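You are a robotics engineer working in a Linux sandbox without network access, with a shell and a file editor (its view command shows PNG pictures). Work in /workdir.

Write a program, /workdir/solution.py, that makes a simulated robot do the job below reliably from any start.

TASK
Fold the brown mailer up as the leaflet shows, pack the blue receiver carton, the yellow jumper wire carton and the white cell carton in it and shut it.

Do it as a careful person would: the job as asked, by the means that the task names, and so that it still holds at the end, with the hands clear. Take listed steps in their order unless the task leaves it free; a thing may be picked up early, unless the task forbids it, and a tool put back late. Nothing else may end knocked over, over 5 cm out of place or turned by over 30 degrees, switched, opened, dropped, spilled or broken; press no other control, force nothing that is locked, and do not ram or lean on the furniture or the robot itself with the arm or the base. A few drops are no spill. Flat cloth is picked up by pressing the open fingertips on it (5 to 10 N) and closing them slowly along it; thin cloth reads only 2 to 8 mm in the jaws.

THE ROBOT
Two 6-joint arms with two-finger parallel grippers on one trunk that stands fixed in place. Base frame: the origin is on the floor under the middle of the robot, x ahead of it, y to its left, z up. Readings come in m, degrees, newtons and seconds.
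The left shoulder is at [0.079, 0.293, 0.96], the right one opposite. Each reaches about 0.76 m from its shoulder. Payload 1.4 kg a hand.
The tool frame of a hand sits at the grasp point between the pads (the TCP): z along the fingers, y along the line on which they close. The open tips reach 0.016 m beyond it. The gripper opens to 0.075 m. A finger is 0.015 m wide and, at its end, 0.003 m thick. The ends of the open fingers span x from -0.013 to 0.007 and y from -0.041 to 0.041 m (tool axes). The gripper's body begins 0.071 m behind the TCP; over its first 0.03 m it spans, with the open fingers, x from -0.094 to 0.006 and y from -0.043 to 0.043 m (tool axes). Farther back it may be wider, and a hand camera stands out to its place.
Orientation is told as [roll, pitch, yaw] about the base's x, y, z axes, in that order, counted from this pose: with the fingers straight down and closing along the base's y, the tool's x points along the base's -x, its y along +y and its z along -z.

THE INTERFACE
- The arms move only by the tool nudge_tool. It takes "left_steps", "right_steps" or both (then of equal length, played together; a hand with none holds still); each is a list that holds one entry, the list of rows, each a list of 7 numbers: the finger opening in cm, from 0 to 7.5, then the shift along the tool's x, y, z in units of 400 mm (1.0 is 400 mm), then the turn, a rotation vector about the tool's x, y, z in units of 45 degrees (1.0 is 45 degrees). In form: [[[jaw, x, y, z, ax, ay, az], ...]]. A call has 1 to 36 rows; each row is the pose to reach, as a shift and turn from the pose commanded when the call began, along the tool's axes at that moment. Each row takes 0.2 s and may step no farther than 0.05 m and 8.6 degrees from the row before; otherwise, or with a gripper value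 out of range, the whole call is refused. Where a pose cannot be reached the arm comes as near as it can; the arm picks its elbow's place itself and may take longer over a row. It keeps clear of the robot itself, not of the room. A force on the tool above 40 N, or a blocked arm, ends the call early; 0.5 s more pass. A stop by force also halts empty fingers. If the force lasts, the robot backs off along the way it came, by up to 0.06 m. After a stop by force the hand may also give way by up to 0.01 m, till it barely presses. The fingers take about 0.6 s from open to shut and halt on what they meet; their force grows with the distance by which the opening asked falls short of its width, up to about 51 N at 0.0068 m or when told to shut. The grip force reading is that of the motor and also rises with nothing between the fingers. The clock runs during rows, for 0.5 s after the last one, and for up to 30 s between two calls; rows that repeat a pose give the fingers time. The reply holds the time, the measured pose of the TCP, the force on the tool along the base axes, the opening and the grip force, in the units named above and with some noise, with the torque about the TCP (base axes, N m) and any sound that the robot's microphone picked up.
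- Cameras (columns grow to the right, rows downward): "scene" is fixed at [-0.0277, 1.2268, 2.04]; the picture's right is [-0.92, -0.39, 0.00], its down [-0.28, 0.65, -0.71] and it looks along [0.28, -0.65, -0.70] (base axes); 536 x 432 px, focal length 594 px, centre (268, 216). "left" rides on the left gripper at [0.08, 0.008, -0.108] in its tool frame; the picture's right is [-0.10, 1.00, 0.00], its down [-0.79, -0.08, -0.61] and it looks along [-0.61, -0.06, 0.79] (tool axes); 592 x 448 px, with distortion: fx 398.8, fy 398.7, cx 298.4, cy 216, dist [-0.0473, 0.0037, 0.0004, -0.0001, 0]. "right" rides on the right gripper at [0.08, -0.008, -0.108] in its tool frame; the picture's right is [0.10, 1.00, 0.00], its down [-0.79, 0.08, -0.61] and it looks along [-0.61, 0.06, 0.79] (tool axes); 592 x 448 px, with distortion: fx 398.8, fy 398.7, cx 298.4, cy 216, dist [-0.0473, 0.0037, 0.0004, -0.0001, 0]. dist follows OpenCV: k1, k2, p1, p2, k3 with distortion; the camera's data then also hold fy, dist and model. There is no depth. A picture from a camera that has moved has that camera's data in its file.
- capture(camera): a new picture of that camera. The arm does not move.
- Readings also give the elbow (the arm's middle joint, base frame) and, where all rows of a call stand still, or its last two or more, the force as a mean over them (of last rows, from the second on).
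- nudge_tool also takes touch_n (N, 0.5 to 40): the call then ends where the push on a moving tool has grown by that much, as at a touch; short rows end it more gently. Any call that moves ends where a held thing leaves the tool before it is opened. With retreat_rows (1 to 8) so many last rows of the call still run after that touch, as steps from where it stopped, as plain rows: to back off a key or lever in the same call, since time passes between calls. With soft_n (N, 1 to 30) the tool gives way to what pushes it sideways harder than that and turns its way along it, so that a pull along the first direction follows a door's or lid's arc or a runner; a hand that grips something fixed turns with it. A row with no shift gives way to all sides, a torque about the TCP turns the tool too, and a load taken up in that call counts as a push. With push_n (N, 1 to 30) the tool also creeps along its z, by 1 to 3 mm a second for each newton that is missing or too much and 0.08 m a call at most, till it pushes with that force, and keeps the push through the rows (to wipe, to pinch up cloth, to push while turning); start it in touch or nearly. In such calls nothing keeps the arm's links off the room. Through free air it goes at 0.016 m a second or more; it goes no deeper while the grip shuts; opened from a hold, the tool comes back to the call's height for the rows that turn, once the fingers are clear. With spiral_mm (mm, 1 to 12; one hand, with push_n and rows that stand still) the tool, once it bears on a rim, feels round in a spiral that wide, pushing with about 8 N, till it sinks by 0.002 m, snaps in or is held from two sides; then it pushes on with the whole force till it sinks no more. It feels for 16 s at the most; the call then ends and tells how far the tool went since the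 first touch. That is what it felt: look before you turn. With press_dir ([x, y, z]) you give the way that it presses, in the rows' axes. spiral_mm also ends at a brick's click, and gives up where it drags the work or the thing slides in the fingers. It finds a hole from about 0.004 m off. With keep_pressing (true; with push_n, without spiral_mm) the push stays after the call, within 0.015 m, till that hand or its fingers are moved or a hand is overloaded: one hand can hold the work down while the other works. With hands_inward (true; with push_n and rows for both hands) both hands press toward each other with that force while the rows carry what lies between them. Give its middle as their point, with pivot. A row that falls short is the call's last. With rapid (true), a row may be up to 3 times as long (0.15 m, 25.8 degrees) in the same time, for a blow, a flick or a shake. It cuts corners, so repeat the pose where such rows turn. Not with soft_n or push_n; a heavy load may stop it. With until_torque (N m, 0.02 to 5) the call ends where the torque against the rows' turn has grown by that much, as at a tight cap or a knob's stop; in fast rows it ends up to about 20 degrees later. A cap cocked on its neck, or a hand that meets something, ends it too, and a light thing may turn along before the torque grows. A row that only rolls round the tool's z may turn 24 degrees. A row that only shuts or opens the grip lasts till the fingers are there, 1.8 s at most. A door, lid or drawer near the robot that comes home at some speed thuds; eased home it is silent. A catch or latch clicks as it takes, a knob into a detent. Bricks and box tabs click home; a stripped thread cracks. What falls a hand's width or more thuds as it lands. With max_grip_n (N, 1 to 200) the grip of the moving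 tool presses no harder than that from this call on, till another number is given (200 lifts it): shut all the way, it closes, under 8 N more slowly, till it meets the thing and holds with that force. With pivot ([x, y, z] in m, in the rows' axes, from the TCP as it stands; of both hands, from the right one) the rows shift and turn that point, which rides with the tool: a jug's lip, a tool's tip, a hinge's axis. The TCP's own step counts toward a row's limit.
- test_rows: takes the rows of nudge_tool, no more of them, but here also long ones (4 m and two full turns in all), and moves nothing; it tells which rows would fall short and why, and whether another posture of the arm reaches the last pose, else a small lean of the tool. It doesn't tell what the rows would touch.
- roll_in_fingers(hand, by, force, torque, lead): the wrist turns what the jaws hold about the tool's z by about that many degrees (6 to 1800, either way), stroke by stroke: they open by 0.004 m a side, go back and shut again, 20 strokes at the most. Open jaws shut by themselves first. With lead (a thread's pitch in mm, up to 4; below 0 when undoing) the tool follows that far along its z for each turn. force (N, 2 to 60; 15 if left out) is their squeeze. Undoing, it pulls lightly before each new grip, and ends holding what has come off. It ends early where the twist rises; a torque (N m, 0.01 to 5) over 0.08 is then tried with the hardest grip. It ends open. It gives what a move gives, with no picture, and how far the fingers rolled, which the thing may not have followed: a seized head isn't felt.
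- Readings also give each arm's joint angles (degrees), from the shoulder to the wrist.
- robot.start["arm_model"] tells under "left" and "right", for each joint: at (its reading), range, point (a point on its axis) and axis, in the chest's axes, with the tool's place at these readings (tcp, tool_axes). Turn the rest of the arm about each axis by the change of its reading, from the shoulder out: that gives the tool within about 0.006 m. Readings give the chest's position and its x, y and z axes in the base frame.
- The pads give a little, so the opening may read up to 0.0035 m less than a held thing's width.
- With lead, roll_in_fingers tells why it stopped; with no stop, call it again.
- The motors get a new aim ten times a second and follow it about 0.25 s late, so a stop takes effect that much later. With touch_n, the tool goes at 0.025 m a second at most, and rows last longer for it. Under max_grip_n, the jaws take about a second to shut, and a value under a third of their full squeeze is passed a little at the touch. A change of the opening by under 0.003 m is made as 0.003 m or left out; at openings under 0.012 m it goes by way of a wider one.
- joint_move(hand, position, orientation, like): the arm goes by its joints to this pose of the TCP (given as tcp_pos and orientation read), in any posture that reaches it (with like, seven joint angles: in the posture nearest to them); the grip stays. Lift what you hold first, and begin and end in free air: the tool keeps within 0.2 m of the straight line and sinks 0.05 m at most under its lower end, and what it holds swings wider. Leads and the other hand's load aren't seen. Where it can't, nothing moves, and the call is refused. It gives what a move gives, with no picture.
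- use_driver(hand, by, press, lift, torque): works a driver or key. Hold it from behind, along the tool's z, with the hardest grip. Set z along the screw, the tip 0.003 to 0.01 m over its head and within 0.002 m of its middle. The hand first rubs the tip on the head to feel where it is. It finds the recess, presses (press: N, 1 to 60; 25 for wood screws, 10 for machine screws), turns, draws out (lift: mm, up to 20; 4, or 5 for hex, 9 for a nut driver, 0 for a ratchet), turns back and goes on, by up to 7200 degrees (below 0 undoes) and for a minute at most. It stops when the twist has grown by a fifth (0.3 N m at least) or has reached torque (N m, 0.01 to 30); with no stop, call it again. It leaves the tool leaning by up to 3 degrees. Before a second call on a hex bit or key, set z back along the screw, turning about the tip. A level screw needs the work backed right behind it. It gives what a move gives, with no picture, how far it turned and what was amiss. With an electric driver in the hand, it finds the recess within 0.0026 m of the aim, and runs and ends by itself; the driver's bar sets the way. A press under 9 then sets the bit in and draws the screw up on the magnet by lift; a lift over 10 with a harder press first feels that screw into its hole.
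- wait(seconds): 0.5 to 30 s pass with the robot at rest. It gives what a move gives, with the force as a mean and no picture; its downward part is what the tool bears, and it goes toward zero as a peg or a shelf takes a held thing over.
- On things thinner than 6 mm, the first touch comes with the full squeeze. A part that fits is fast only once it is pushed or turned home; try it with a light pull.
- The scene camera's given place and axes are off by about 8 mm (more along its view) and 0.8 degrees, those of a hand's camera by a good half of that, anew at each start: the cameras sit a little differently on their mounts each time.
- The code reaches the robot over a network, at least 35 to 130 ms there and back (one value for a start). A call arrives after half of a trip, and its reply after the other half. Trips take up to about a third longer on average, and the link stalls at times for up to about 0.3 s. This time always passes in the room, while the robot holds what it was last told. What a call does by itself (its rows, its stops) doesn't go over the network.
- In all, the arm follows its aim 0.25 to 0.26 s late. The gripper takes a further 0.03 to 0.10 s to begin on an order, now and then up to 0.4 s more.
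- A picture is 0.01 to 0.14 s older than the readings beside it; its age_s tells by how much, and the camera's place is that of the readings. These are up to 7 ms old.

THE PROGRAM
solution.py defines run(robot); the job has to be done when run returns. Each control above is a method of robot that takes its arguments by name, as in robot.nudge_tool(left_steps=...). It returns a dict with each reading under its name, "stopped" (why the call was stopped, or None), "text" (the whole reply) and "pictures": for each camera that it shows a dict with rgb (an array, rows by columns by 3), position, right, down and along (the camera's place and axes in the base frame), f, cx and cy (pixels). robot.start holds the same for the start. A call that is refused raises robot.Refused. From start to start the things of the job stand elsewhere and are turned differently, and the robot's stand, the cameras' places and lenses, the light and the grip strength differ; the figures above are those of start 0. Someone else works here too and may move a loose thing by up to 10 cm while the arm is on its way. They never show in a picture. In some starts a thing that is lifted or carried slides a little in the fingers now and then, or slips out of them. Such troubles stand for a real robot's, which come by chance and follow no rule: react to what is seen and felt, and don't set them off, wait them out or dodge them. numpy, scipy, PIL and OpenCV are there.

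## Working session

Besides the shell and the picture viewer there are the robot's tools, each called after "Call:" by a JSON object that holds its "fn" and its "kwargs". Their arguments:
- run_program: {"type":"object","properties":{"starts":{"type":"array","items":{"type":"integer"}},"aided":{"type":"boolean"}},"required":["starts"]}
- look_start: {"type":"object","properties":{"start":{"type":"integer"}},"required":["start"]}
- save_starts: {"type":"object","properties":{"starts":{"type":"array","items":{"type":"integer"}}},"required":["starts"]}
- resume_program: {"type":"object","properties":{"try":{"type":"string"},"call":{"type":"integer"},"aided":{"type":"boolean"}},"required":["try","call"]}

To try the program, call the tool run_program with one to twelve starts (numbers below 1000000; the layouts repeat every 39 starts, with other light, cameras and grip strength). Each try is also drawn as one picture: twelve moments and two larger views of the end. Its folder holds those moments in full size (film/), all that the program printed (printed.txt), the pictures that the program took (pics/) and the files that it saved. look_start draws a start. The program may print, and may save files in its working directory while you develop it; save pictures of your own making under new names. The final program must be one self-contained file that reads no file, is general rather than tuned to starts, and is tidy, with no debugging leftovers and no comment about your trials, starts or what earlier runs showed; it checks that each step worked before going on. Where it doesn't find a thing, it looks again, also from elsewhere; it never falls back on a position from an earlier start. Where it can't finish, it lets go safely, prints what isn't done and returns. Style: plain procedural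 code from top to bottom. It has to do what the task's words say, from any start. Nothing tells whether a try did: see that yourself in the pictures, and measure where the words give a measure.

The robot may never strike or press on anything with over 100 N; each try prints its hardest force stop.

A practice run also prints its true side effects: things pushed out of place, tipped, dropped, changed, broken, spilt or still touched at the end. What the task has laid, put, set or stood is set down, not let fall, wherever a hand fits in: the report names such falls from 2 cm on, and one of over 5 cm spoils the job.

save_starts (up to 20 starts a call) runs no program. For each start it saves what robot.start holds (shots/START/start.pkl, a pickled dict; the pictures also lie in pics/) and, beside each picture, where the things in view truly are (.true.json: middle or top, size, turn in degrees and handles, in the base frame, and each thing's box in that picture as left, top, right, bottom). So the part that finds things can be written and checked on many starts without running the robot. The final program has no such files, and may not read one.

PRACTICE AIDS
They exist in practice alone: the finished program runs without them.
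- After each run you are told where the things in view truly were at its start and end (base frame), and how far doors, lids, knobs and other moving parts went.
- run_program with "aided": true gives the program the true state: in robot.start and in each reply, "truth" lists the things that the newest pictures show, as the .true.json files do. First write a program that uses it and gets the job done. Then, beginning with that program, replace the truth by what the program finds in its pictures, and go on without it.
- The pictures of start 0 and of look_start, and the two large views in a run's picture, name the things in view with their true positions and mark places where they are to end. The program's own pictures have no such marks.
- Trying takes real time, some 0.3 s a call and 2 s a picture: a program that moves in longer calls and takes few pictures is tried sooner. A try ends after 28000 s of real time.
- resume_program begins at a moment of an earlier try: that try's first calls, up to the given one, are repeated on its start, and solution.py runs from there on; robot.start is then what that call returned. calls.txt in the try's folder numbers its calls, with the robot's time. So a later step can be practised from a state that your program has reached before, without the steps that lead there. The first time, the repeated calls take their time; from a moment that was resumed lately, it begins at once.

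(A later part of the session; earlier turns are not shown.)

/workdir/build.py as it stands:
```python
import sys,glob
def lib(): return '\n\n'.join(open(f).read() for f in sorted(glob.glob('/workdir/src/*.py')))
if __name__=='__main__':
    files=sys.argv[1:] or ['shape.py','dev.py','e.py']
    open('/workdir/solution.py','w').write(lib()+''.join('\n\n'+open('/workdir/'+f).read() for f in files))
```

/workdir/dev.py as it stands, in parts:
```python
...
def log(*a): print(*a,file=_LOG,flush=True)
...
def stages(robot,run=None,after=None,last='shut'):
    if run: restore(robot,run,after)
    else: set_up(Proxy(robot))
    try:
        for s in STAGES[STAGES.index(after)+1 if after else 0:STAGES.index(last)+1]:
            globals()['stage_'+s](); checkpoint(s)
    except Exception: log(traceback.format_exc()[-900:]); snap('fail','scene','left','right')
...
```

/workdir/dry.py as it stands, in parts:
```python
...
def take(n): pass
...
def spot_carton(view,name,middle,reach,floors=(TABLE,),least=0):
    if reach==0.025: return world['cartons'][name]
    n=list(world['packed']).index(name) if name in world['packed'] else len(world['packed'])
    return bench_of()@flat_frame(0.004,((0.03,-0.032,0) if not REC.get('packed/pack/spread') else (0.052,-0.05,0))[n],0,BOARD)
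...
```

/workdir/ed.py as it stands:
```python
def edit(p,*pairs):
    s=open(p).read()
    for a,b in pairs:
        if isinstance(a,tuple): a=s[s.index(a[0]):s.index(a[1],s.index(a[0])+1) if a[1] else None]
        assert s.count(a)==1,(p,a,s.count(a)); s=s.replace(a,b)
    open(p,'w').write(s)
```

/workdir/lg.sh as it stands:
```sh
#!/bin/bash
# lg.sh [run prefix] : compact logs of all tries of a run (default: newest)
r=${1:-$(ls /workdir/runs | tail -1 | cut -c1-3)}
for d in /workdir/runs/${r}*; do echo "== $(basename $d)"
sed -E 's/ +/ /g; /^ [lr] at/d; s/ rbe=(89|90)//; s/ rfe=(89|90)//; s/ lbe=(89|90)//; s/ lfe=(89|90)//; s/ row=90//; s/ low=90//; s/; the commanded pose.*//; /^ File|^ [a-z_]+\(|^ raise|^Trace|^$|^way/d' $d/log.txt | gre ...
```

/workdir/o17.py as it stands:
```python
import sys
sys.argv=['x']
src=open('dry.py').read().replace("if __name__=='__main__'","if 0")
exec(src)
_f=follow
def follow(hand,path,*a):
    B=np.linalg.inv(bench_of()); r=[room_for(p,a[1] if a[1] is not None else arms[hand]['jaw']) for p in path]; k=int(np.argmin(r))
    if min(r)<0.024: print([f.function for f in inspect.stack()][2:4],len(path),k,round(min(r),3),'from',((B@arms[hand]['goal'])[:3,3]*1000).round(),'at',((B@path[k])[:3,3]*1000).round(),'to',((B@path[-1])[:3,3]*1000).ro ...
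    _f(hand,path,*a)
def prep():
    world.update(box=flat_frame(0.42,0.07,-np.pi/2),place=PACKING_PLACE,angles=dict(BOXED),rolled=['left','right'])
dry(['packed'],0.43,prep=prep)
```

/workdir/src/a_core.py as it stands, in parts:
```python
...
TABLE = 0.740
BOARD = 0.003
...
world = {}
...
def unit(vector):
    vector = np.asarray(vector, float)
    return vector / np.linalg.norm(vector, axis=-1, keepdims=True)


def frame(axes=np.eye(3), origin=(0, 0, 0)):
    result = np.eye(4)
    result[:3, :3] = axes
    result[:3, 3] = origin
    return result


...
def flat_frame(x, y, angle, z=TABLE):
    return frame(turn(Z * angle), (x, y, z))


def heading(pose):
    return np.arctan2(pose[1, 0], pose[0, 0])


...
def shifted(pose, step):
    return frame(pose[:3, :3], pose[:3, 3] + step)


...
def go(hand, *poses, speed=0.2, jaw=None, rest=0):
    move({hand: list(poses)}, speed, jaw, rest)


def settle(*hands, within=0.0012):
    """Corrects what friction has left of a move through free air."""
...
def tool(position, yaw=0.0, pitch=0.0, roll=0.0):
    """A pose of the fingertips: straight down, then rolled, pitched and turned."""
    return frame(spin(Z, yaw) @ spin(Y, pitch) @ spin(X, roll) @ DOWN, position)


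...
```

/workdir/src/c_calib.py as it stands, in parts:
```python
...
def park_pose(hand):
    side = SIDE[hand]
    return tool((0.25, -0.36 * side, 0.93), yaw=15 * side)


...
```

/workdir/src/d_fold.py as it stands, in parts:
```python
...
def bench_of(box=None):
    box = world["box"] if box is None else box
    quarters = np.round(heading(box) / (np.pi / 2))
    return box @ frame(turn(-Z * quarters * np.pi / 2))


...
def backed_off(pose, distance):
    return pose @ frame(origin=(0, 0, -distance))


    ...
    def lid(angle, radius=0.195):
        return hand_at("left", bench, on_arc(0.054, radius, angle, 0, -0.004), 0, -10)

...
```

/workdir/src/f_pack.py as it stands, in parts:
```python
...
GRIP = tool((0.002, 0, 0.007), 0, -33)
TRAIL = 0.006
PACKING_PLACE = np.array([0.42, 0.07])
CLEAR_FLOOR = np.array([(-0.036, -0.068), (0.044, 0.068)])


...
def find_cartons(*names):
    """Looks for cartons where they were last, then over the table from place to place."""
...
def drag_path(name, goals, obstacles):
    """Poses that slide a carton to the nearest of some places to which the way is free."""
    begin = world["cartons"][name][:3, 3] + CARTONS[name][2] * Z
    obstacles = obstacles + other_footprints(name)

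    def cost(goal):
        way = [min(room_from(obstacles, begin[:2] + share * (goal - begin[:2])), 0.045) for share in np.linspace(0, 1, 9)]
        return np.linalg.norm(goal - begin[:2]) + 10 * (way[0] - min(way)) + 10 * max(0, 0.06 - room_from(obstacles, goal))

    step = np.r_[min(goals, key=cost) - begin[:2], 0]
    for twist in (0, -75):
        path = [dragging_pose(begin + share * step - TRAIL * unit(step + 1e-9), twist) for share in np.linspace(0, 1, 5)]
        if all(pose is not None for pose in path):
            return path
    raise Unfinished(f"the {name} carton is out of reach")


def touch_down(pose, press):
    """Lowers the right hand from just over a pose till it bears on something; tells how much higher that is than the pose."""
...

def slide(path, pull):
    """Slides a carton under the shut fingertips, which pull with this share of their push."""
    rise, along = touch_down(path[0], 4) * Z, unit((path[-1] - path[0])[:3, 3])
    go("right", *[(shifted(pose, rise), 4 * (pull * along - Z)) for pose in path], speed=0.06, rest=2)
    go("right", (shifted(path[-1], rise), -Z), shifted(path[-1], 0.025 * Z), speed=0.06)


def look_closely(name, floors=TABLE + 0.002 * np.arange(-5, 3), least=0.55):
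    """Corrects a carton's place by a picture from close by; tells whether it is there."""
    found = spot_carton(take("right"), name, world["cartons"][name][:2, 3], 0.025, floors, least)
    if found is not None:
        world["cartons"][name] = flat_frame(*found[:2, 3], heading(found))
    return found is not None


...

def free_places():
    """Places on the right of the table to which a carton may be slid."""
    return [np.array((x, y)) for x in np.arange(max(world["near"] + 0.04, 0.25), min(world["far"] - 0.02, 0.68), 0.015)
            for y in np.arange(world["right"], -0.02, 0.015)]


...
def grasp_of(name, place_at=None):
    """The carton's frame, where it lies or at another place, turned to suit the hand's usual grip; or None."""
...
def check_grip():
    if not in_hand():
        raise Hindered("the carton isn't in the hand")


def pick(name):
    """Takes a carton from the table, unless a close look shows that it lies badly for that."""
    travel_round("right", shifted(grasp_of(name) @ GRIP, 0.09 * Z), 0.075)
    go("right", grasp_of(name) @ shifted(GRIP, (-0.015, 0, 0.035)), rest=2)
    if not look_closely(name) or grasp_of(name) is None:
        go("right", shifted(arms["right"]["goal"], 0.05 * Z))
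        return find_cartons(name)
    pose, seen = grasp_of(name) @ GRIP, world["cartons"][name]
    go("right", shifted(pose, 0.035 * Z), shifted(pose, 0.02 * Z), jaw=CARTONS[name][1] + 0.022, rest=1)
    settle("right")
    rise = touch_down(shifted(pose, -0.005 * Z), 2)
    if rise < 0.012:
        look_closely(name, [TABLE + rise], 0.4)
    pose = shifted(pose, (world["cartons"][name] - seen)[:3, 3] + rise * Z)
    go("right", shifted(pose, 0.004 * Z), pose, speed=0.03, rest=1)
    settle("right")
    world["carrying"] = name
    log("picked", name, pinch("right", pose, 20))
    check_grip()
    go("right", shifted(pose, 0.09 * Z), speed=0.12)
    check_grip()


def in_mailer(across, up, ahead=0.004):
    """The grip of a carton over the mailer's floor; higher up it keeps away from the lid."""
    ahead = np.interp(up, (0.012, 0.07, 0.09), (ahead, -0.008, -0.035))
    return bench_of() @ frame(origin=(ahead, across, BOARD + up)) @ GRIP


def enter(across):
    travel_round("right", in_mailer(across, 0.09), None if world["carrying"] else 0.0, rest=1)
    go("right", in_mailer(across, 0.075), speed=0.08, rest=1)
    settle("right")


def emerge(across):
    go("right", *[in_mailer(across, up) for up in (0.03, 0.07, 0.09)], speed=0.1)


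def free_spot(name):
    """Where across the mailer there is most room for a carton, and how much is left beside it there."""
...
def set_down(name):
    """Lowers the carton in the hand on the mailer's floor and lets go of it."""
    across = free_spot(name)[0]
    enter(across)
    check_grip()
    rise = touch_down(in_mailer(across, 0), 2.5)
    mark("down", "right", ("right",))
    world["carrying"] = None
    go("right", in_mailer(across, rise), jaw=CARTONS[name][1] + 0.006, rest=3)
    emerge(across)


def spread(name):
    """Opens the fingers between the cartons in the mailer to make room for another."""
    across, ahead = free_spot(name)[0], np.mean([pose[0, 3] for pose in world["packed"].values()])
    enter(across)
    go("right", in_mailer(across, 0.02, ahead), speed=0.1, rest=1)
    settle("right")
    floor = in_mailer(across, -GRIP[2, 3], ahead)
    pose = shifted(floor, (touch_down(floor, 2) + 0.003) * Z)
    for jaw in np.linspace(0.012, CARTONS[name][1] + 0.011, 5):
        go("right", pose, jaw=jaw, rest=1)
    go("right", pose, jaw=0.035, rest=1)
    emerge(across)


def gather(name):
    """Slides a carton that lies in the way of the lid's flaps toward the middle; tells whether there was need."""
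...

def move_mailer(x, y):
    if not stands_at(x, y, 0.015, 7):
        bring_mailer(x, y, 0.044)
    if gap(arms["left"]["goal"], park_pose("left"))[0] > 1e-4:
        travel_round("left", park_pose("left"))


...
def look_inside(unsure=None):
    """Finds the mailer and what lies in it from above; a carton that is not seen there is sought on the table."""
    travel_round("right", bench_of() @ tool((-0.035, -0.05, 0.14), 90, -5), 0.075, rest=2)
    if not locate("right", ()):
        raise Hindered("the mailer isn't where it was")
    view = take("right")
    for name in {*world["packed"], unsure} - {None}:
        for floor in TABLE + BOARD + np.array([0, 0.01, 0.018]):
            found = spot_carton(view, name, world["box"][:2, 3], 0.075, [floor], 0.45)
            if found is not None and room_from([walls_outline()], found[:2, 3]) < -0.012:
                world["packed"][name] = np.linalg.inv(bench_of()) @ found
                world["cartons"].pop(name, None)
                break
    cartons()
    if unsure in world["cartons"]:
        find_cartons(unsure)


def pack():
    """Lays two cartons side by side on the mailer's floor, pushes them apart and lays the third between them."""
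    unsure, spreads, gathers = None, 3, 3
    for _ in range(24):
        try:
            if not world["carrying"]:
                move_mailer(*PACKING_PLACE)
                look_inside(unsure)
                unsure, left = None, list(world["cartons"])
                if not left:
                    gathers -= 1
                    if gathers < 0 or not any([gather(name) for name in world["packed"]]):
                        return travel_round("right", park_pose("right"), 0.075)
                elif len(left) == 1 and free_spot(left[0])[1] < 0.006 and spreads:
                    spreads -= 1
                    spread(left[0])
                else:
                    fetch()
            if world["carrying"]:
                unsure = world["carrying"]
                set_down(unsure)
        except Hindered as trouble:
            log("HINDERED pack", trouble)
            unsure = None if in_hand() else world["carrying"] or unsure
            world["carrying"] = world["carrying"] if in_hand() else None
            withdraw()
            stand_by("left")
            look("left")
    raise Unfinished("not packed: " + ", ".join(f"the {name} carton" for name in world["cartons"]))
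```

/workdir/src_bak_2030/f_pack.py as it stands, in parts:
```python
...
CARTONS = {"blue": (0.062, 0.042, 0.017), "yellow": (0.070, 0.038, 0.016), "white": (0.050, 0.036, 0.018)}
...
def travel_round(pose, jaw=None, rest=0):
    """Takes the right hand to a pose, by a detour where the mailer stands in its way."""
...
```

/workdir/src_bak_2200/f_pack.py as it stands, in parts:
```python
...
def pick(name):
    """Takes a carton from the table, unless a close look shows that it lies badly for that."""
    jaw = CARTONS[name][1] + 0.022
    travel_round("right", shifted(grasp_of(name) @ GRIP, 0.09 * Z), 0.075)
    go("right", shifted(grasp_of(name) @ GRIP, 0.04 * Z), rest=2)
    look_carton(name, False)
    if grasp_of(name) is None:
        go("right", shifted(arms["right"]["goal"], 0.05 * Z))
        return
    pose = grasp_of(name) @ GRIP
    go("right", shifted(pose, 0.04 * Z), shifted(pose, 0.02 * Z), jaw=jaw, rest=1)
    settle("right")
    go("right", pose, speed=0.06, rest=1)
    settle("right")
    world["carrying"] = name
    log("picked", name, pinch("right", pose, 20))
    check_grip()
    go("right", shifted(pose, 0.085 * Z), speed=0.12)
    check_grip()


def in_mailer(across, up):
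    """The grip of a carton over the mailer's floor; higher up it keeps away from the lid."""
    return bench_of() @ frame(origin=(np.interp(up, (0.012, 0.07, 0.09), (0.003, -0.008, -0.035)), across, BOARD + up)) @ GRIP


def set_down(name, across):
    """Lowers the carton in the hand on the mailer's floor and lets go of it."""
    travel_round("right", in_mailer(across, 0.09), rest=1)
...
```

```bash
cd /workdir && python3 - <<'E'
from ed import edit
edit('src/f_pack.py',
("CLEAR_FLOOR = np.array([(-0.036, -0.068), (0.044, 0.068)])\n",""),
("TRAIL = 0.006\n",""),("TRAIL * unit(step + 1e-9)","0.006 * unit(step + 1e-9)"),
(("def slide(path, pull)","def free_places"),'''def look_closely(name):
    """Corrects a carton's place by a picture from close by; tells whether it is there."""
    found = spot_carton(take("right"), name, world["cartons"][name][:2, 3], 0.025, TABLE + 0.002 * np.arange(-5, 3))
    if found is not None:
        world["cartons"][name] = flat_frame(*found[:2, 3], heading(found))
    return found is not None


def drag(name, path):
    """Slides a carton over the table under the shut fingertips and finds it there."""
    log("drag", name, path[0][:3, 3], path[-1][:3, 3])
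    planned, step = world["cartons"][name], (path[-1] - path[0])[:3, 3]
    travel_round("right", shifted(path[0], 0.07 * Z), 0.075)
    go("right", shifted(backed_off(path[0], 0.02), 0.01 * Z), rest=2)
    look_closely(name)
    path = [shifted(pose, (world["cartons"][name] - planned)[:3, 3]) for pose in path]
    go("right", shifted(path[0], 0.03 * Z), jaw=0.0, rest=4)
    rise = touch_down(path[0], 4) * Z
    go("right", *[(shifted(pose, rise), 2 * unit(step + 1e-9) - 4 * Z) for pose in path], speed=0.06, rest=2)
    go("right", (shifted(path[-1], rise), -Z), shifted(path[-1], 0.025 * Z), speed=0.06)
    go("right", shifted(path[-1], 0.07 * Z))
    world["cartons"][name] = shifted(world["cartons"][name], step)
    find_cartons(name)


'''),
(("    pose, seen = grasp_of(name) @ GRIP","    world[\"carrying\"] = name"),'''    pose = grasp_of(name) @ GRIP
    go("right", shifted(pose, 0.035 * Z), shifted(pose, 0.02 * Z), jaw=CARTONS[name][1] + 0.022, rest=1)
    pose = shifted(pose, touch_down(shifted(pose, -0.004 * Z), 2) * Z)
    go("right", pose, speed=0.03, rest=1)
    settle("right")
'''),
(("def in_mailer","def enter"),'''def in_mailer(across, up):
    """The grip of a carton over the mailer's floor; higher up it keeps away from the lid."""
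    ahead = np.interp(up, (0.012, 0.07, 0.09), (0.005, -0.006, -0.035))
    return bench_of() @ frame(origin=(ahead, across, BOARD + up)) @ GRIP


'''),
("    across = free_spot(name)[0]\n    enter(across)\n    check_grip()","    across = world.pop(\"gap\", free_spot(name)[0])\n    enter(across)\n    check_grip()"),
(("def spread(name)","def move_mailer"),'''def spread(name):
    """Opens the fingers between the cartons in the mailer to make room for another."""
    across = world["gap"] = free_spot(name)[0]
    floor = bench_of() @ tool((0.019, across, BOARD + 0.003), 0, -41)
    enter(across)
    go("right", shifted(floor, 0.03 * Z), speed=0.1, rest=1)
    settle("right")
    pose = shifted(floor, (touch_down(floor, 2) + 0.003) * Z)
    for jaw in np.linspace(0.012, CARTONS[name][1] + 0.006, 5):
        go("right", pose, jaw=jaw, rest=1)
    go("right", pose, jaw=0.03, rest=1)
    go("right", shifted(floor, 0.03 * Z), in_mailer(across, 0.07), in_mailer(across, 0.09), speed=0.1)


'''),
("""def emerge(across):
    go("right", *[in_mailer(across, up) for up in (0.03, 0.07, 0.09)], speed=0.1)


""",""),
("    emerge(across)\n","    go(\"right\", *[in_mailer(across, up) for up in (0.03, 0.07, 0.09)], speed=0.1)\n"),
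("tool((-0.035, -0.05, 0.14), 90, -5)","tool((-0.033, -0.058, 0.14), 90, -5, -6)"),
("unsure, spreads, gathers = None, 3, 3","unsure, spreads = None, 3"),
("""                    gathers -= 1
                    if gathers < 0 or not any([gather(name) for name in world["packed"]]):
                        return travel_round("right", park_pose("right"), 0.075)
                elif len(left) == 1 and free_spot(left[0])[1] < 0.006 and spreads:""","""                    return travel_round("right", park_pose("right"), 0.075)
                if len(left) == 1 and free_spot(left[0])[1] < 0.002 and spreads:"""),
)
E
python3 o17.py | cut -c1-250 | tail -4; python3 build.py
```

```text
packed/fetch/pick x=0.019 r
packed/pick/touch_down x=0.028 r
['way right 5 0.03', 'way right 4 0.03', 'way right 5 0.029', 'way right 4 0.026', 'way right 2 0.036', 'way right 5 0.029', 'way right 5 0.03', 'way right 22 0.028', 'way right 2 0.033', 'way right 5 0.03', 'way right 4 0.03']
```

```bash
cd /workdir && cat > e.py <<'E'
def run(robot):
    stages(robot)
E
python3 build.py; cp -r src src_bak_2300
```

```text
(no output)
```

Call:
{"fn": "run_program", "kwargs": {"starts": [5,19,0,3,7,9], "aided": true}}

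```text
start 5: the program ran to its end; ended at 1730 s after 850 calls; force stops 5, the hardest at 40 N; side effects: none; picture: runs/099_start5/film.png
truly, at the start (base frame, m): brown mailer middle [0.434, -0.049, 0.741], turned 15.0 degrees; blue receiver carton middle [0.327, -0.236, 0.748], turned -110.0 degrees; brown mailer inside top [0.433, -0.045, 0.743], turned 15.0 degrees; yellow jumper wire carton middle [0.587, -0.237, 0.748], turned 64.0 degrees; white cell carton middle [0.493, -0.215, 0.749], turned -70.0 degrees; brown mailer left lid wing middle [0.291, 0.088, 0.741], turned to 0.0 degrees (shut 90.0, open 0.0); brown mailer left back ear middle [0.305, 0.003, 0.741], turned to 0.0 degrees (shut 90.0, open 0.0); brown mailer left front ear middle [0.348, -0.159, 0.741], turned to -0.0 degrees (shut 90.0, open 0.0); brown mailer lid middle [0.39, 0.115, 0.741], turned to -0.0 degrees (shut 90.0, open 0.0); brown mailer left outer wall middle [0.316, -0.081, 0.741], turned to -0.0 degrees (shut 90.0, open 0.0); brown mailer back wall middle [0.412, 0.034, 0.741], turned to -0.0 degrees (shut 90.0, open 0.0); brown mailer left wall top middle [0.282, -0.09, 0.741], turned to 0.0 degrees (shut 90.0, open 0.0); brown mailer left inner wall middle [0.249, -0.099, 0.741], turned to 0.0 degrees (shut 90.0, open 0.0); brown mailer tuck flap middle [0.37, 0.192, 0.741], turned to -0.0 degrees (shut 90.0, open 0.0); brown mailer front wall middle [0.456, -0.131, 0.741], turned to 0.0 degrees (shut 90.0, open 0.0); brown mailer right lid wing middle [0.489, 0.141, 0.741], turned to 0.0 degrees (shut 90.0, open 0.0)
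truly, at the end (base frame, m): brown mailer middle [0.441, 0.152, 0.741], turned -88.0 degrees; brown mailer left wall top middle [0.439, 0.24, 0.804], turned to 93.9 degrees (shut 90.0, open 0.0); brown mailer left outer wall middle [0.439, 0.243, 0.773], turned to 89.6 degrees (shut 90.0, open 0.0); brown mailer left lid wing middle [0.44, 0.231, 0.779], turned to 90.4 degrees (shut 90.0, open 0.0); brown mailer left inner wall middle [0.439, 0.236, 0.773], turned to 85.4 degrees (shut 90.0, open 0.0); brown mailer front wall middle [0.387, 0.15, 0.773], turned to 89.4 degrees (shut 90.0, open 0.0); brown mailer tuck flap middle [0.39, 0.15, 0.772], turned to 88.1 degrees (shut 90.0, open 0.0); brown mailer lid middle [0.442, 0.152, 0.802], turned to 91.4 degrees (shut 90.0, open 0.0); brown mailer back wall middle [0.495, 0.154, 0.773], turned to 91.0 degrees (shut 90.0, open 0.0); brown mailer right wall top middle [0.444, 0.064, 0.805], turned to 89.6 degrees (shut 90.0, open 0.0); brown mailer right lid wing middle [0.445, 0.074, 0.779], turned to 94.4 degrees (shut 90.0, open 0.0); brown mailer right inner wall middle [0.444, 0.068, 0.774], turned to 89.7 degrees (shut 90.0, open 0.0); brown mailer right outer wall middle [0.444, 0.061, 0.773], turned to 89.6 degrees (shut 90.0, open 0.0); orange t-shirt middle [0.485, 0.65, 0.742], its own corners (two of the hem, then the upper outer ends) [[0.242, 0.8, 0.742], [0.265, 0.468, 0.742], [0.617, 0.406, 0.743], [0.582, 0.91, 0.743]], the middle of its top edge [0.687, 0.664, 0.742], 100% lying open; steel parts dish middle [0.08, -0.72, 0.781], turned 180.0 degrees
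truly, parts that move: brown mailer left lid wing turns from 90 (shut) to 0 (open) degrees: 0 at the start, -0.7 to 152 on the way, 90.4 at the end; brown mailer left back ear turns from 90 (shut) to 0 (open) degrees: 0 at the start, -27.2 to 152 on the way, 89.5 at the end; brown mailer left front ear turns from 90 (shut) to 0 (open) degrees: -0 at the start, -8.4 to 148.8 on the way, 89.5 at the end; brown mailer lid turns from 90 (shut) to 0 (open) degrees: -0 at the start, -4.2 to 91.5 on the way, 91.4 at the end; brown mailer left outer wall turns from 90 (shut) to 0 (open) degrees: -0 at the start, -0 to 90.4 on the way, 89.6 at the end; brown mailer back wall turns from 90 (shut) to 0 (open) degrees: -0 at the start, -0 to 146.2 on the way, 91 at the end; brown mailer left wall top turns from 90 (shut) to 0 (open) degrees: 0 at the start, -0.1 to 99.4 on the way, 93.9 at the end; brown mailer left inner wall turns from 90 (shut) to 0 (open) degrees: 0 at the start, 0 to 105.5 on the way, 85.4 at the end

start 19: the program ran to its end; ended at 2006 s after 874 calls; force stops 0; side effects: none; picture: runs/099_start19/film.png
truly, at the start (base frame, m): brown mailer middle [0.426, 0.142, 0.741], turned -40.0 degrees; blue receiver carton middle [0.402, -0.057, 0.748], turned 145.0 degrees; brown mailer inside top [0.428, 0.145, 0.743], turned -40.0 degrees; yellow jumper wire carton middle [0.742, -0.156, 0.748], turned -54.0 degrees; white cell carton middle [0.551, -0.126, 0.749], turned 36.0 degrees; brown mailer left front ear middle [0.286, 0.149, 0.741], turned to -0.0 degrees (shut 90.0, open 0.0); brown mailer left outer wall middle [0.332, 0.221, 0.741], turned to -0.0 degrees (shut 90.0, open 0.0); brown mailer front wall middle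 [0.371, 0.077, 0.741], turned to 0.0 degrees (shut 90.0, open 0.0); brown mailer left wall top middle [0.305, 0.243, 0.741], turned to -0.0 degrees (shut 90.0, open 0.0); brown mailer left inner wall middle [0.279, 0.265, 0.741], turned to -0.0 degrees (shut 90.0, open 0.0); brown mailer left back ear middle [0.394, 0.278, 0.741], turned to 0.0 degrees (shut 90.0, open 0.0); brown mailer back wall middle [0.48, 0.208, 0.741], turned to -0.0 degrees (shut 90.0, open 0.0); brown mailer right front ear middle [0.457, 0.006, 0.741], turned to -0.0 degrees (shut 90.0, open 0.0); brown mailer right outer wall middle [0.519, 0.064, 0.741], turned to -0.0 degrees (shut 90.0, open 0.0); brown mailer left lid wing middle [0.456, 0.338, 0.741], turned to 0.0 degrees (shut 90.0, open 0.0); brown mailer right back ear middle [0.565, 0.135, 0.741], turned to 0.0 degrees (shut 90.0, open 0.0)
truly, at the end (base frame, m): brown mailer middle [0.416, 0.068, 0.741], turned -90.0 degrees; blue receiver carton middle [0.411, 0.099, 0.751], turned 96.0 degrees; brown mailer inside top [0.42, 0.068, 0.743], turned -90.0 degrees; yellow jumper wire carton middle [0.742, -0.156, 0.748], turned -54.0 degrees; white cell carton middle [0.411, -0.109, 0.749], turned 30.0 degrees; brown mailer right lid wing middle [0.471, -0.035, 0.857], turned to -1.0 degrees (shut 90.0, open 0.0); brown mailer right wall top middle [0.416, -0.02, 0.805], turned to 81.5 degrees (shut 90.0, open 0.0); brown mailer right outer wall middle [0.416, -0.023, 0.773], turned to 89.6 degrees (shut 90.0, open 0.0); brown mailer right inner wall middle [0.416, -0.016, 0.775], turned to 97.8 degrees (shut 90.0, open 0.0); brown mailer lid middle [0.471, 0.068, 0.857], turned to -0.5 degrees (shut 90.0, open 0.0); brown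 mailer front wall middle [0.362, 0.068, 0.773], turned to 89.3 degrees (shut 90.0, open 0.0); brown mailer back wall middle [0.47, 0.068, 0.773], turned to 89.7 degrees (shut 90.0, open 0.0); brown mailer left wall top middle [0.416, 0.156, 0.804], turned to 91.9 degrees (shut 90.0, open 0.0); brown mailer left front ear middle [0.386, 0.155, 0.772], turned to 89.5 degrees (shut 90.0, open 0.0); brown mailer left lid wing middle [0.472, 0.17, 0.857], turned to -1.1 degrees (shut 90.0, open 0.0); brown mailer left outer wall middle [0.416, 0.159, 0.773], turned to 89.6 degrees (shut 90.0, open 0.0)
truly, parts that move: brown mailer left front ear turns from 90 (shut) to 0 (open) degrees: -0 at the start, -3.6 to 152.3 on the way, 89.5 at the end; brown mailer left outer wall turns from 90 (shut) to 0 (open) degrees: -0 at the start, -0 to 90.4 on the way, 89.6 at the end; brown mailer front wall turns from 90 (shut) to 0 (open) degrees: 0 at the start, 0 to 136.5 on the way, 89.3 at the end; brown mailer left wall top turns from 90 (shut) to 0 (open) degrees: -0 at the start, -0.1 to 99.4 on the way, 91.9 at the end; brown mailer left inner wall turns from 90 (shut) to 0 (open) degrees: -0 at the start, -0.1 to 107.6 on the way, 87.5 at the end; brown mailer left back ear turns from 90 (shut) to 0 (open) degrees: 0 at the start, -28.4 to 148.1 on the way, 89.5 at the end; brown mailer back wall turns from 90 (shut) to 0 (open) degrees: -0 at the start, -0 to 147.2 on the way, 89.7 at the end; brown mailer right front ear turns from 90 (shut) to 0 (open) degrees: -0 at the start, -3.6 to 150.8 on the way, 89.5 at the end

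start 0: the program ran to its end; ended at 782 s after 325 calls; force stops 0; side effects: spares box front is still touched; picture: runs/099_start0/film.png
truly, at the start (base frame, m): brown mailer middle [0.346, 0.169, 0.741], turned -72.0 degrees; blue receiver carton middle [0.528, -0.089, 0.748], turned 163.0 degrees; brown mailer inside top [0.35, 0.17, 0.743], turned -72.0 degrees; yellow jumper wire carton middle [0.264, -0.093, 0.748], turned -56.0 degrees; white cell carton middle [0.419, -0.162, 0.749], turned 62.0 degrees; brown mailer back wall middle [0.428, 0.195, 0.741], turned to -0.0 degrees (shut 90.0, open 0.0); brown mailer front wall middle [0.265, 0.143, 0.741], turned to 0.0 degrees (shut 90.0, open 0.0); brown mailer left outer wall middle [0.309, 0.286, 0.741], turned to -0.0 degrees (shut 90.0, open 0.0); brown mailer left back ear middle [0.392, 0.301, 0.741], turned to 0.0 degrees (shut 90.0, open 0.0); brown mailer right outer wall middle [0.383, 0.052, 0.741], turned to -0.0 degrees (shut 90.0, open 0.0); brown mailer right back ear middle [0.46, 0.089, 0.741], turned to 0.0 degrees (shut 90.0, open 0.0); brown mailer left front ear middle [0.232, 0.25, 0.741], turned to -0.0 degrees (shut 90.0, open 0.0); brown mailer right front ear middle [0.3, 0.038, 0.741], turned to -0.0 degrees (shut 90.0, open 0.0); brown mailer left wall top middle [0.298, 0.319, 0.741], turned to 0.0 degrees (shut 90.0, open 0.0); brown mailer lid middle [0.508, 0.221, 0.741], turned to -0.0 degrees (shut 90.0, open 0.0); brown mailer right wall top middle [0.394, 0.019, 0.741], turned to 0.0 degrees (shut 90.0, open 0.0)
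truly, at the end (base frame, m): brown mailer middle [0.433, 0.152, 0.742], turned -91.0 degrees; blue receiver carton middle [0.537, -0.141, 0.748], turned 157.0 degrees; brown mailer inside top [0.437, 0.152, 0.743], turned -91.0 degrees; yellow jumper wire carton middle [0.257, -0.121, 0.748], turned -56.0 degrees; brown mailer left front ear middle [0.379, 0.265, 0.772], turned to -0.9 degrees (shut 90.0, open 0.0); brown mailer front wall middle [0.378, 0.154, 0.773], turned to 87.6 degrees (shut 90.0, open 0.0); brown mailer left outer wall middle [0.435, 0.275, 0.742], turned to 0.3 degrees (shut 90.0, open 0.0); brown mailer left wall top middle [0.436, 0.31, 0.742], turned to -0.1 degrees (shut 90.0, open 0.0); brown mailer left back ear middle [0.496, 0.262, 0.771], turned to -10.8 degrees (shut 90.0, open 0.0); brown mailer back wall middle [0.49, 0.151, 0.773], turned to 84.3 degrees (shut 90.0, open 0.0); brown mailer left inner wall middle [0.437, 0.344, 0.742], turned to -0.1 degrees (shut 90.0, open 0.0); brown mailer left lid wing middle [0.501, 0.254, 0.857], turned to 0.0 degrees (shut 90.0, open 0.0); brown mailer lid middle [0.499, 0.151, 0.856], turned to -0.4 degrees (shut 90.0, open 0.0); brown mailer right front ear middle [0.4, 0.066, 0.773], turned to 91.1 degrees (shut 90.0, open 0.0); brown mailer right back ear middle [0.465, 0.068, 0.774], turned to 98.1 degrees (shut 90.0, open 0.0); brown mailer right lid wing middle [0.496, 0.049, 0.857], turned to 0.5 degrees (shut 90.0, open 0.0)
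truly, parts that move: brown mailer back wall turns from 90 (shut) to 0 (open) degrees: -0 at the start, -0 to 146.4 on the way, 84.3 at the end; brown mailer front wall turns from 90 (shut) to 0 (open) degrees: 0 at the start, 0 to 137.6 on the way, 87.6 at the end; brown mailer left outer wall turns from 90 (shut) to 0 (open) degrees: -0 at the start, -0 to 1 on the way, 0.3 at the end; brown mailer left back ear turns from 90 (shut) to 0 (open) degrees: 0 at the start, -27.9 to 0.1 on the way, -10.8 at the end; brown mailer right outer wall turns from 90 (shut) to 0 (open) degrees: -0 at the start, -0 to 0.8 on the way, 0.4 at the end; brown mailer right back ear turns from 90 (shut) to 0 (open) degrees: 0 at the start, -27.9 to 163.9 on the way, 98.1 at the end; brown mailer left front ear turns from 90 (shut) to 0 (open) degrees: -0 at the start, -5.5 to 0.1 on the way, -0.9 at the end; brown mailer right front ear turns from 90 (shut) to 0 (open) degrees: -0 at the start, -5.5 to 152.5 on the way, 91.1 at the end

start 3: the program ran to its end; ended at 1592 s after 736 calls; force stops 0; side effects: none; picture: runs/099_start3/film.png
truly, at the start (base frame, m): brown mailer middle [0.361, 0.19, 0.741], turned -123.0 degrees; blue receiver carton middle [0.285, -0.14, 0.748], turned -12.0 degrees; brown mailer inside top [0.364, 0.188, 0.743], turned -123.0 degrees; yellow jumper wire carton middle [0.605, -0.128, 0.748], turned -73.0 degrees; white cell carton middle [0.42, -0.143, 0.749], turned 1.0 degrees; brown mailer back wall middle [0.432, 0.143, 0.741], turned to -0.0 degrees (shut 90.0, open 0.0); brown mailer front wall middle [0.289, 0.237, 0.741], turned to 0.0 degrees (shut 90.0, open 0.0); brown mailer right outer wall middle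 [0.294, 0.087, 0.741], turned to -0.0 degrees (shut 90.0, open 0.0); brown mailer right back ear middle [0.37, 0.051, 0.741], turned to 0.0 degrees (shut 90.0, open 0.0); brown mailer right front ear middle [0.229, 0.143, 0.741], turned to -0.0 degrees (shut 90.0, open 0.0); brown mailer left outer wall middle [0.427, 0.293, 0.741], turned to -0.0 degrees (shut 90.0, open 0.0); brown mailer right wall top middle [0.275, 0.058, 0.741], turned to 0.0 degrees (shut 90.0, open 0.0); brown mailer right inner wall middle [0.256, 0.029, 0.741], turned to 0.0 degrees (shut 90.0, open 0.0); brown mailer left back ear middle [0.492, 0.237, 0.741], turned to 0.0 degrees (shut 90.0, open 0.0); brown mailer left front ear middle [0.351, 0.329, 0.741], turned to -0.0 degrees (shut 90.0, open 0.0); brown mailer right lid wing middle [0.447, 0.011, 0.741], turned to 0.0 degrees (shut 90.0, open 0.0)
truly, at the end (base frame, m): yellow jumper wire carton middle [0.437, 0.157, 0.751], turned -86.0 degrees; white cell carton middle [0.439, 0.198, 0.752], turned -90.0 degrees; brown mailer left wall top middle [0.44, 0.239, 0.804], turned to 92.7 degrees (shut 90.0, open 0.0); brown mailer left lid wing middle [0.44, 0.23, 0.785], turned to 91.5 degrees (shut 90.0, open 0.0); brown mailer left outer wall middle [0.44, 0.242, 0.773], turned to 89.6 degrees (shut 90.0, open 0.0); brown mailer tuck flap middle [0.39, 0.15, 0.783], turned to 92.6 degrees (shut 90.0, open 0.0); brown mailer front wall middle [0.386, 0.15, 0.773], turned to 89.5 degrees (shut 90.0, open 0.0); brown mailer lid middle [0.443, 0.151, 0.808], turned to 86.6 degrees (shut 90.0, open 0.0); steel parts dish middle [0.08, -0.62, 0.781], turned 180.0 degrees; brown mailer back wall middle [0.495, 0.151, 0.773], turned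 to 89.8 degrees (shut 90.0, open 0.0); brown mailer right lid wing middle [0.442, 0.074, 0.785], turned to 96.8 degrees (shut 90.0, open 0.0); brown mailer right wall top middle [0.442, 0.063, 0.805], turned to 80.5 degrees (shut 90.0, open 0.0); brown mailer right inner wall middle [0.442, 0.067, 0.775], turned to 98.7 degrees (shut 90.0, open 0.0); brown mailer right outer wall middle [0.442, 0.06, 0.773], turned to 89.6 degrees (shut 90.0, open 0.0); top left desk drawer middle [-0.049, -0.406, 0.618], slid to 0.0 (shut 0.0, open 0.33)
truly, parts that move: brown mailer back wall turns from 90 (shut) to 0 (open) degrees: -0 at the start, -0 to 147 on the way, 89.8 at the end; brown mailer front wall turns from 90 (shut) to 0 (open) degrees: 0 at the start, 0 to 138.5 on the way, 89.5 at the end; brown mailer right outer wall turns from 90 (shut) to 0 (open) degrees: -0 at the start, -0 to 90.4 on the way, 89.6 at the end; brown mailer right back ear turns from 90 (shut) to 0 (open) degrees: 0 at the start, -27.9 to 161.6 on the way, 89.8 at the end; brown mailer right front ear turns from 90 (shut) to 0 (open) degrees: -0 at the start, -7.3 to 150 on the way, 89.5 at the end; brown mailer left outer wall turns from 90 (shut) to 0 (open) degrees: -0 at the start, -0 to 90.4 on the way, 89.6 at the end; brown mailer right wall top turns from 90 (shut) to 0 (open) degrees: 0 at the start, -0.1 to 96.5 on the way, 80.5 at the end; brown mailer right inner wall turns from 90 (shut) to 0 (open) degrees: 0 at the start, 0 to 110.9 on the way, 98.7 at the end

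start 7: the program ran to its end; ended at 1685 s after 809 calls; force stops 0; side effects: none; picture: runs/099_start7/film.png
truly, at the start (base frame, m): brown mailer middle [0.398, 0.17, 0.741], turned -115.0 degrees; blue receiver carton middle [0.376, -0.078, 0.748], turned 147.0 degrees; brown mailer inside top [0.401, 0.168, 0.743], turned -115.0 degrees; yellow jumper wire carton middle [0.465, -0.124, 0.748], turned 33.0 degrees; white cell carton middle [0.617, -0.127, 0.749], turned 66.0 degrees; brown mailer front wall middle [0.32, 0.205, 0.741], turned to 0.0 degrees (shut 90.0, open 0.0); brown mailer left front ear middle [0.367, 0.306, 0.741], turned to -0.0 degrees (shut 90.0, open 0.0); brown mailer right front ear middle [0.275, 0.103, 0.741], turned to -0.0 degrees (shut 90.0, open 0.0); brown mailer right inner wall middle [0.318, -0.005, 0.741], turned to 0.0 degrees (shut 90.0, open 0.0); brown mailer left outer wall middle [0.449, 0.281, 0.741], turned to -0.0 degrees (shut 90.0, open 0.0); brown mailer right outer wall middle [0.347, 0.058, 0.741], turned to -0.0 degrees (shut 90.0, open 0.0); brown mailer back wall middle [0.476, 0.134, 0.741], turned to -0.0 degrees (shut 90.0, open 0.0); brown mailer right wall top middle [0.332, 0.027, 0.741], turned to 0.0 degrees (shut 90.0, open 0.0); brown mailer left wall top middle [0.463, 0.313, 0.741], turned to 0.0 degrees (shut 90.0, open 0.0); brown mailer left back ear middle [0.52, 0.236, 0.741], turned to 0.0 degrees (shut 90.0, open 0.0); brown mailer right back ear middle [0.428, 0.034, 0.741], turned to 0.0 degrees (shut 90.0, open 0.0)
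truly, at the end (base frame, m): brown mailer left wall top middle [0.436, 0.239, 0.804], turned to 91.7 degrees (shut 90.0, open 0.0); brown mailer left outer wall middle [0.436, 0.242, 0.773], turned to 89.6 degrees (shut 90.0, open 0.0); brown mailer left lid wing middle [0.438, 0.23, 0.779], turned to 92.1 degrees (shut 90.0, open 0.0); brown mailer front wall middle [0.384, 0.15, 0.773], turned to 89.4 degrees (shut 90.0, open 0.0); brown mailer tuck flap middle [0.387, 0.15, 0.772], turned to 88.1 degrees (shut 90.0, open 0.0); brown mailer lid middle [0.439, 0.151, 0.802], turned to 91.4 degrees (shut 90.0, open 0.0); brown mailer back wall middle [0.492, 0.153, 0.773], turned to 91.0 degrees (shut 90.0, open 0.0); brown mailer right wall top middle [0.441, 0.064, 0.805], turned to 90.1 degrees (shut 90.0, open 0.0); brown mailer right inner wall middle [0.441, 0.067, 0.774], turned to 89.2 degrees (shut 90.0, open 0.0); brown mailer right outer wall middle [0.441, 0.06, 0.773], turned to 89.6 degrees (shut 90.0, open 0.0); top left desk drawer middle [0.001, -0.406, 0.618], slid to 0.0 (shut 0.0, open 0.33)
truly, parts that move: brown mailer front wall turns from 90 (shut) to 0 (open) degrees: 0 at the start, 0 to 139.2 on the way, 89.4 at the end; brown mailer left front ear turns from 90 (shut) to 0 (open) degrees: -0 at the start, -8.8 to 145.3 on the way, 89.5 at the end; brown mailer right front ear turns from 90 (shut) to 0 (open) degrees: -0 at the start, -1 to 148.6 on the way, 89.5 at the end; brown mailer right inner wall turns from 90 (shut) to 0 (open) degrees: 0 at the start, 0 to 98.8 on the way, 89.2 at the end; brown mailer left outer wall turns from 90 (shut) to 0 (open) degrees: -0 at the start, -0 to 90.4 on the way, 89.6 at the end; brown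 mailer right outer wall turns from 90 (shut) to 0 (open) degrees: -0 at the start, -0 to 90.4 on the way, 89.6 at the end; brown mailer back wall turns from 90 (shut) to 0 (open) degrees: -0 at the start, -0 to 146.9 on the way, 91 at the end; brown mailer right wall top turns from 90 (shut) to 0 (open) degrees: 0 at the start, -0.1 to 98.9 on the way, 90.1 at the end

start 9: the program ran to its end; ended at 1608 s after 770 calls; force stops 0; side effects: none; picture: runs/099_start9/film.png
truly, at the start (base frame, m): brown mailer middle [0.342, 0.131, 0.741], turned 12.0 degrees; blue receiver carton middle [0.287, -0.127, 0.748], turned -81.0 degrees; brown mailer inside top [0.341, 0.135, 0.743], turned 12.0 degrees; yellow jumper wire carton middle [0.462, -0.069, 0.748], turned -151.0 degrees; white cell carton middle [0.36, -0.04, 0.749], turned 79.0 degrees; brown mailer back wall middle [0.325, 0.214, 0.741], turned to -0.0 degrees (shut 90.0, open 0.0); brown mailer left outer wall middle [0.222, 0.106, 0.741], turned to -0.0 degrees (shut 90.0, open 0.0); brown mailer left back ear middle [0.216, 0.19, 0.741], turned to 0.0 degrees (shut 90.0, open 0.0); brown mailer front wall middle [0.359, 0.047, 0.741], turned to 0.0 degrees (shut 90.0, open 0.0); brown mailer left wall top middle [0.188, 0.099, 0.741], turned to -0.0 degrees (shut 90.0, open 0.0); brown mailer left front ear middle [0.25, 0.026, 0.741], turned to -0.0 degrees (shut 90.0, open 0.0); brown mailer lid middle [0.308, 0.297, 0.741], turned to -0.0 degrees (shut 90.0, open 0.0); brown mailer left inner wall middle [0.155, 0.092, 0.741], turned to -0.0 degrees (shut 90.0, open 0.0); brown mailer right back ear middle [0.434, 0.236, 0.741], turned to 0.0 degrees (shut 90.0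, open 0.0); brown mailer right outer wall middle [0.462, 0.156, 0.741], turned to -0.0 degrees (shut 90.0, open 0.0); brown mailer left lid wing middle [0.207, 0.276, 0.741], turned to 0.0 degrees (shut 90.0, open 0.0)
truly, at the end (base frame, m): brown mailer middle [0.441, 0.149, 0.741], turned -90.0 degrees; brown mailer left wall top middle [0.441, 0.236, 0.805], turned to 85.2 degrees (shut 90.0, open 0.0); brown mailer left outer wall middle [0.441, 0.24, 0.773], turned to 89.6 degrees (shut 90.0, open 0.0); brown mailer left inner wall middle [0.441, 0.233, 0.774], turned to 94.1 degrees (shut 90.0, open 0.0); brown mailer left lid wing middle [0.442, 0.227, 0.779], turned to 93.3 degrees (shut 90.0, open 0.0); brown mailer front wall middle [0.387, 0.148, 0.773], turned to 89.4 degrees (shut 90.0, open 0.0); brown mailer tuck flap middle [0.39, 0.148, 0.772], turned to 88.1 degrees (shut 90.0, open 0.0); brown mailer lid middle [0.442, 0.149, 0.802], turned to 91.5 degrees (shut 90.0, open 0.0); brown mailer back wall middle [0.495, 0.149, 0.773], turned to 91.0 degrees (shut 90.0, open 0.0); brown mailer right wall top middle [0.442, 0.061, 0.805], turned to 89.8 degrees (shut 90.0, open 0.0); brown mailer right inner wall middle [0.442, 0.065, 0.774], turned to 89.6 degrees (shut 90.0, open 0.0); brown mailer right outer wall middle [0.442, 0.058, 0.773], turned to 89.6 degrees (shut 90.0, open 0.0)
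truly, parts that move: brown mailer back wall turns from 90 (shut) to 0 (open) degrees: -0 at the start, -0.1 to 147.1 on the way, 91 at the end; brown mailer left outer wall turns from 90 (shut) to 0 (open) degrees: -0 at the start, -0 to 90.4 on the way, 89.6 at the end; brown mailer left back ear turns from 90 (shut) to 0 (open) degrees: 0 at the start, -27.9 to 151.2 on the way, 89.5 at the end; brown mailer front wall turns from 90 (shut) to 0 (open) degrees: 0 at the start, 0 to 129 on the way, 89.4 at the end; brown mailer left wall top turns from 90 (shut) to 0 (open) degrees: -0 at the start, -0.1 to 99 on the way, 85.2 at the end; brown mailer left front ear turns from 90 (shut) to 0 (open) degrees: -0 at the start, -0 to 145.3 on the way, 89.5 at the end; brown mailer lid turns from 90 (shut) to 0 (open) degrees: -0 at the start, -4.1 to 91.5 on the way, 91.5 at the end; brown mailer left inner wall turns from 90 (shut) to 0 (open) degrees: -0 at the start, -0.1 to 107.9 on the way, 94.1 at the end
```

```bash
cd /workdir; G='HINDERED|AGAIN|ASTRAY|REFUSED|Unfinished|Error|CK shut|fail|NOT FOUND|TIGHT|^ !' W=150 ./lg.sh | grep -v click; for d in runs/099*; do grep -E '^ +(blue|white|yellow)' $d/log.txt | tail -3 | tr -s ' ' | cut -c1-40 | tr '\n' '|'; echo; done
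```

```text
== 099_start0
AGAIN right_back_wall
AGAIN right_back_wall
AGAIN right_back_wall
<run_path>.Unfinished: the mailer's panel 'back' doesn't stay folded
fail bw=84 fw=88 lbe=-11 lfe=-1 rbe=98 rfe=91 | [0.433, 0.152, 0.742] -91.0 t0
== 099_start19
 ! 294 stopped in row 3 (right hand): the held thing left the tool
 ! 300 stopped in row 3 (right hand): the held thing left the tool
 ! 420 stopped in row 3 (left hand): the held thing left the tool
<run_path>.Unfinished: not packed: the white carton, the yellow carton
fail bw=90 fw=89 llwg=-1 lwt=92 riw=98 rlwg=-1 rwt=82 | [0.416, 0.068, 0.741] -90.0 t0
== 099_start3
 ! 412 stopped in row 3 (left hand): the held thing left the tool
CK shut 736
== 099_start5
 ! 266 stopped in row 3 (right hand): the held thing left the tool
 ! 427 stopped in row 4 (right hand): the force on the tool passed its limit at 40 N (the readings are from after the stop)
HINDERED pack stopped in row 4 (right hand): the force on the tool passed its limit at 40 N (the readings are from after the stop)
 ! 450 stopped in row 4 (right hand): the force on the tool passed its limit at 40 N (the readings are from after the stop)
HINDERED pack stopped in row 4 (right hand): the force on the tool passed its limit at 40 N (the readings are from after the stop)
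 ! 474 stopped in row 4 (right hand): the force on the tool passed its limit at 40 N (the readings are from after the stop)
HINDERED pack stopped in row 4 (right hand): the force on the tool passed its limit at 40 N (the readings are from after the stop)
 ! 498 stopped in row 4 (right hand): the force on the tool passed its limit at 40 N (the readings are from after the stop)
HINDERED pack stopped in row 4 (right hand): the force on the tool passed its limit at 40 N (the readings are from after the stop)
 ! 524 stopped in row 4 (right hand): the force on the tool passed its limit at 40 N (the readings are from after the stop)
HINDERED pack stopped in row 4 (right hand): the force on the tool passed its limit at 40 N (the readings are from after the stop)
CK shut 850
== 099_start7
 ! 324 stopped in row 2 (right hand): the held thing left the tool
 ! 329 stopped in row 3 (right hand): the held thing left the tool
CK shut 809
== 099_start9
 ! 297 stopped in row 3 (right hand): the held thing left the tool
 ! 421 stopped in row 3 (left hand): the held thing left the tool
CK shut 770

 blue [-5. 31.] -174 0.751 0 est [-5. 30| blue [-5. 31.] -174 0.751 0 est [-5. 30| blue [-5. 31.] -174 0.751 0 est [-5. 30|
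 white [-1. 47.] -1 0.752 0 est [-2. 44.| blue [ 0. -52.] 2 0.751 0 est [ -1. -52| yellow [-3. -1.] 0 0.751 0 est [-3. -3.|
 white [ 3. 48.] -1 0.752 0 est [ 2. 47.| yellow [ -5. -52.] 178 0.751 0 est [ -6| blue [-7. -2.] 1 0.751 0 est [-8. -2.] |
 blue [-0. 47.] -180 0.751 0 est [-1. 49| yellow [ 3. -49.] 1 0.751 0 est [ 2. -4| white [ 1. -1.] -180 0.752 0 est [-0. -|
 white [-4. 52.] -180 0.752 0 est [-5. 5| yellow [ -1. -50.] 179 0.751 0 est [ -2| blue [-4. -1.] 1 0.751 0 est [-6. -2.] |
```

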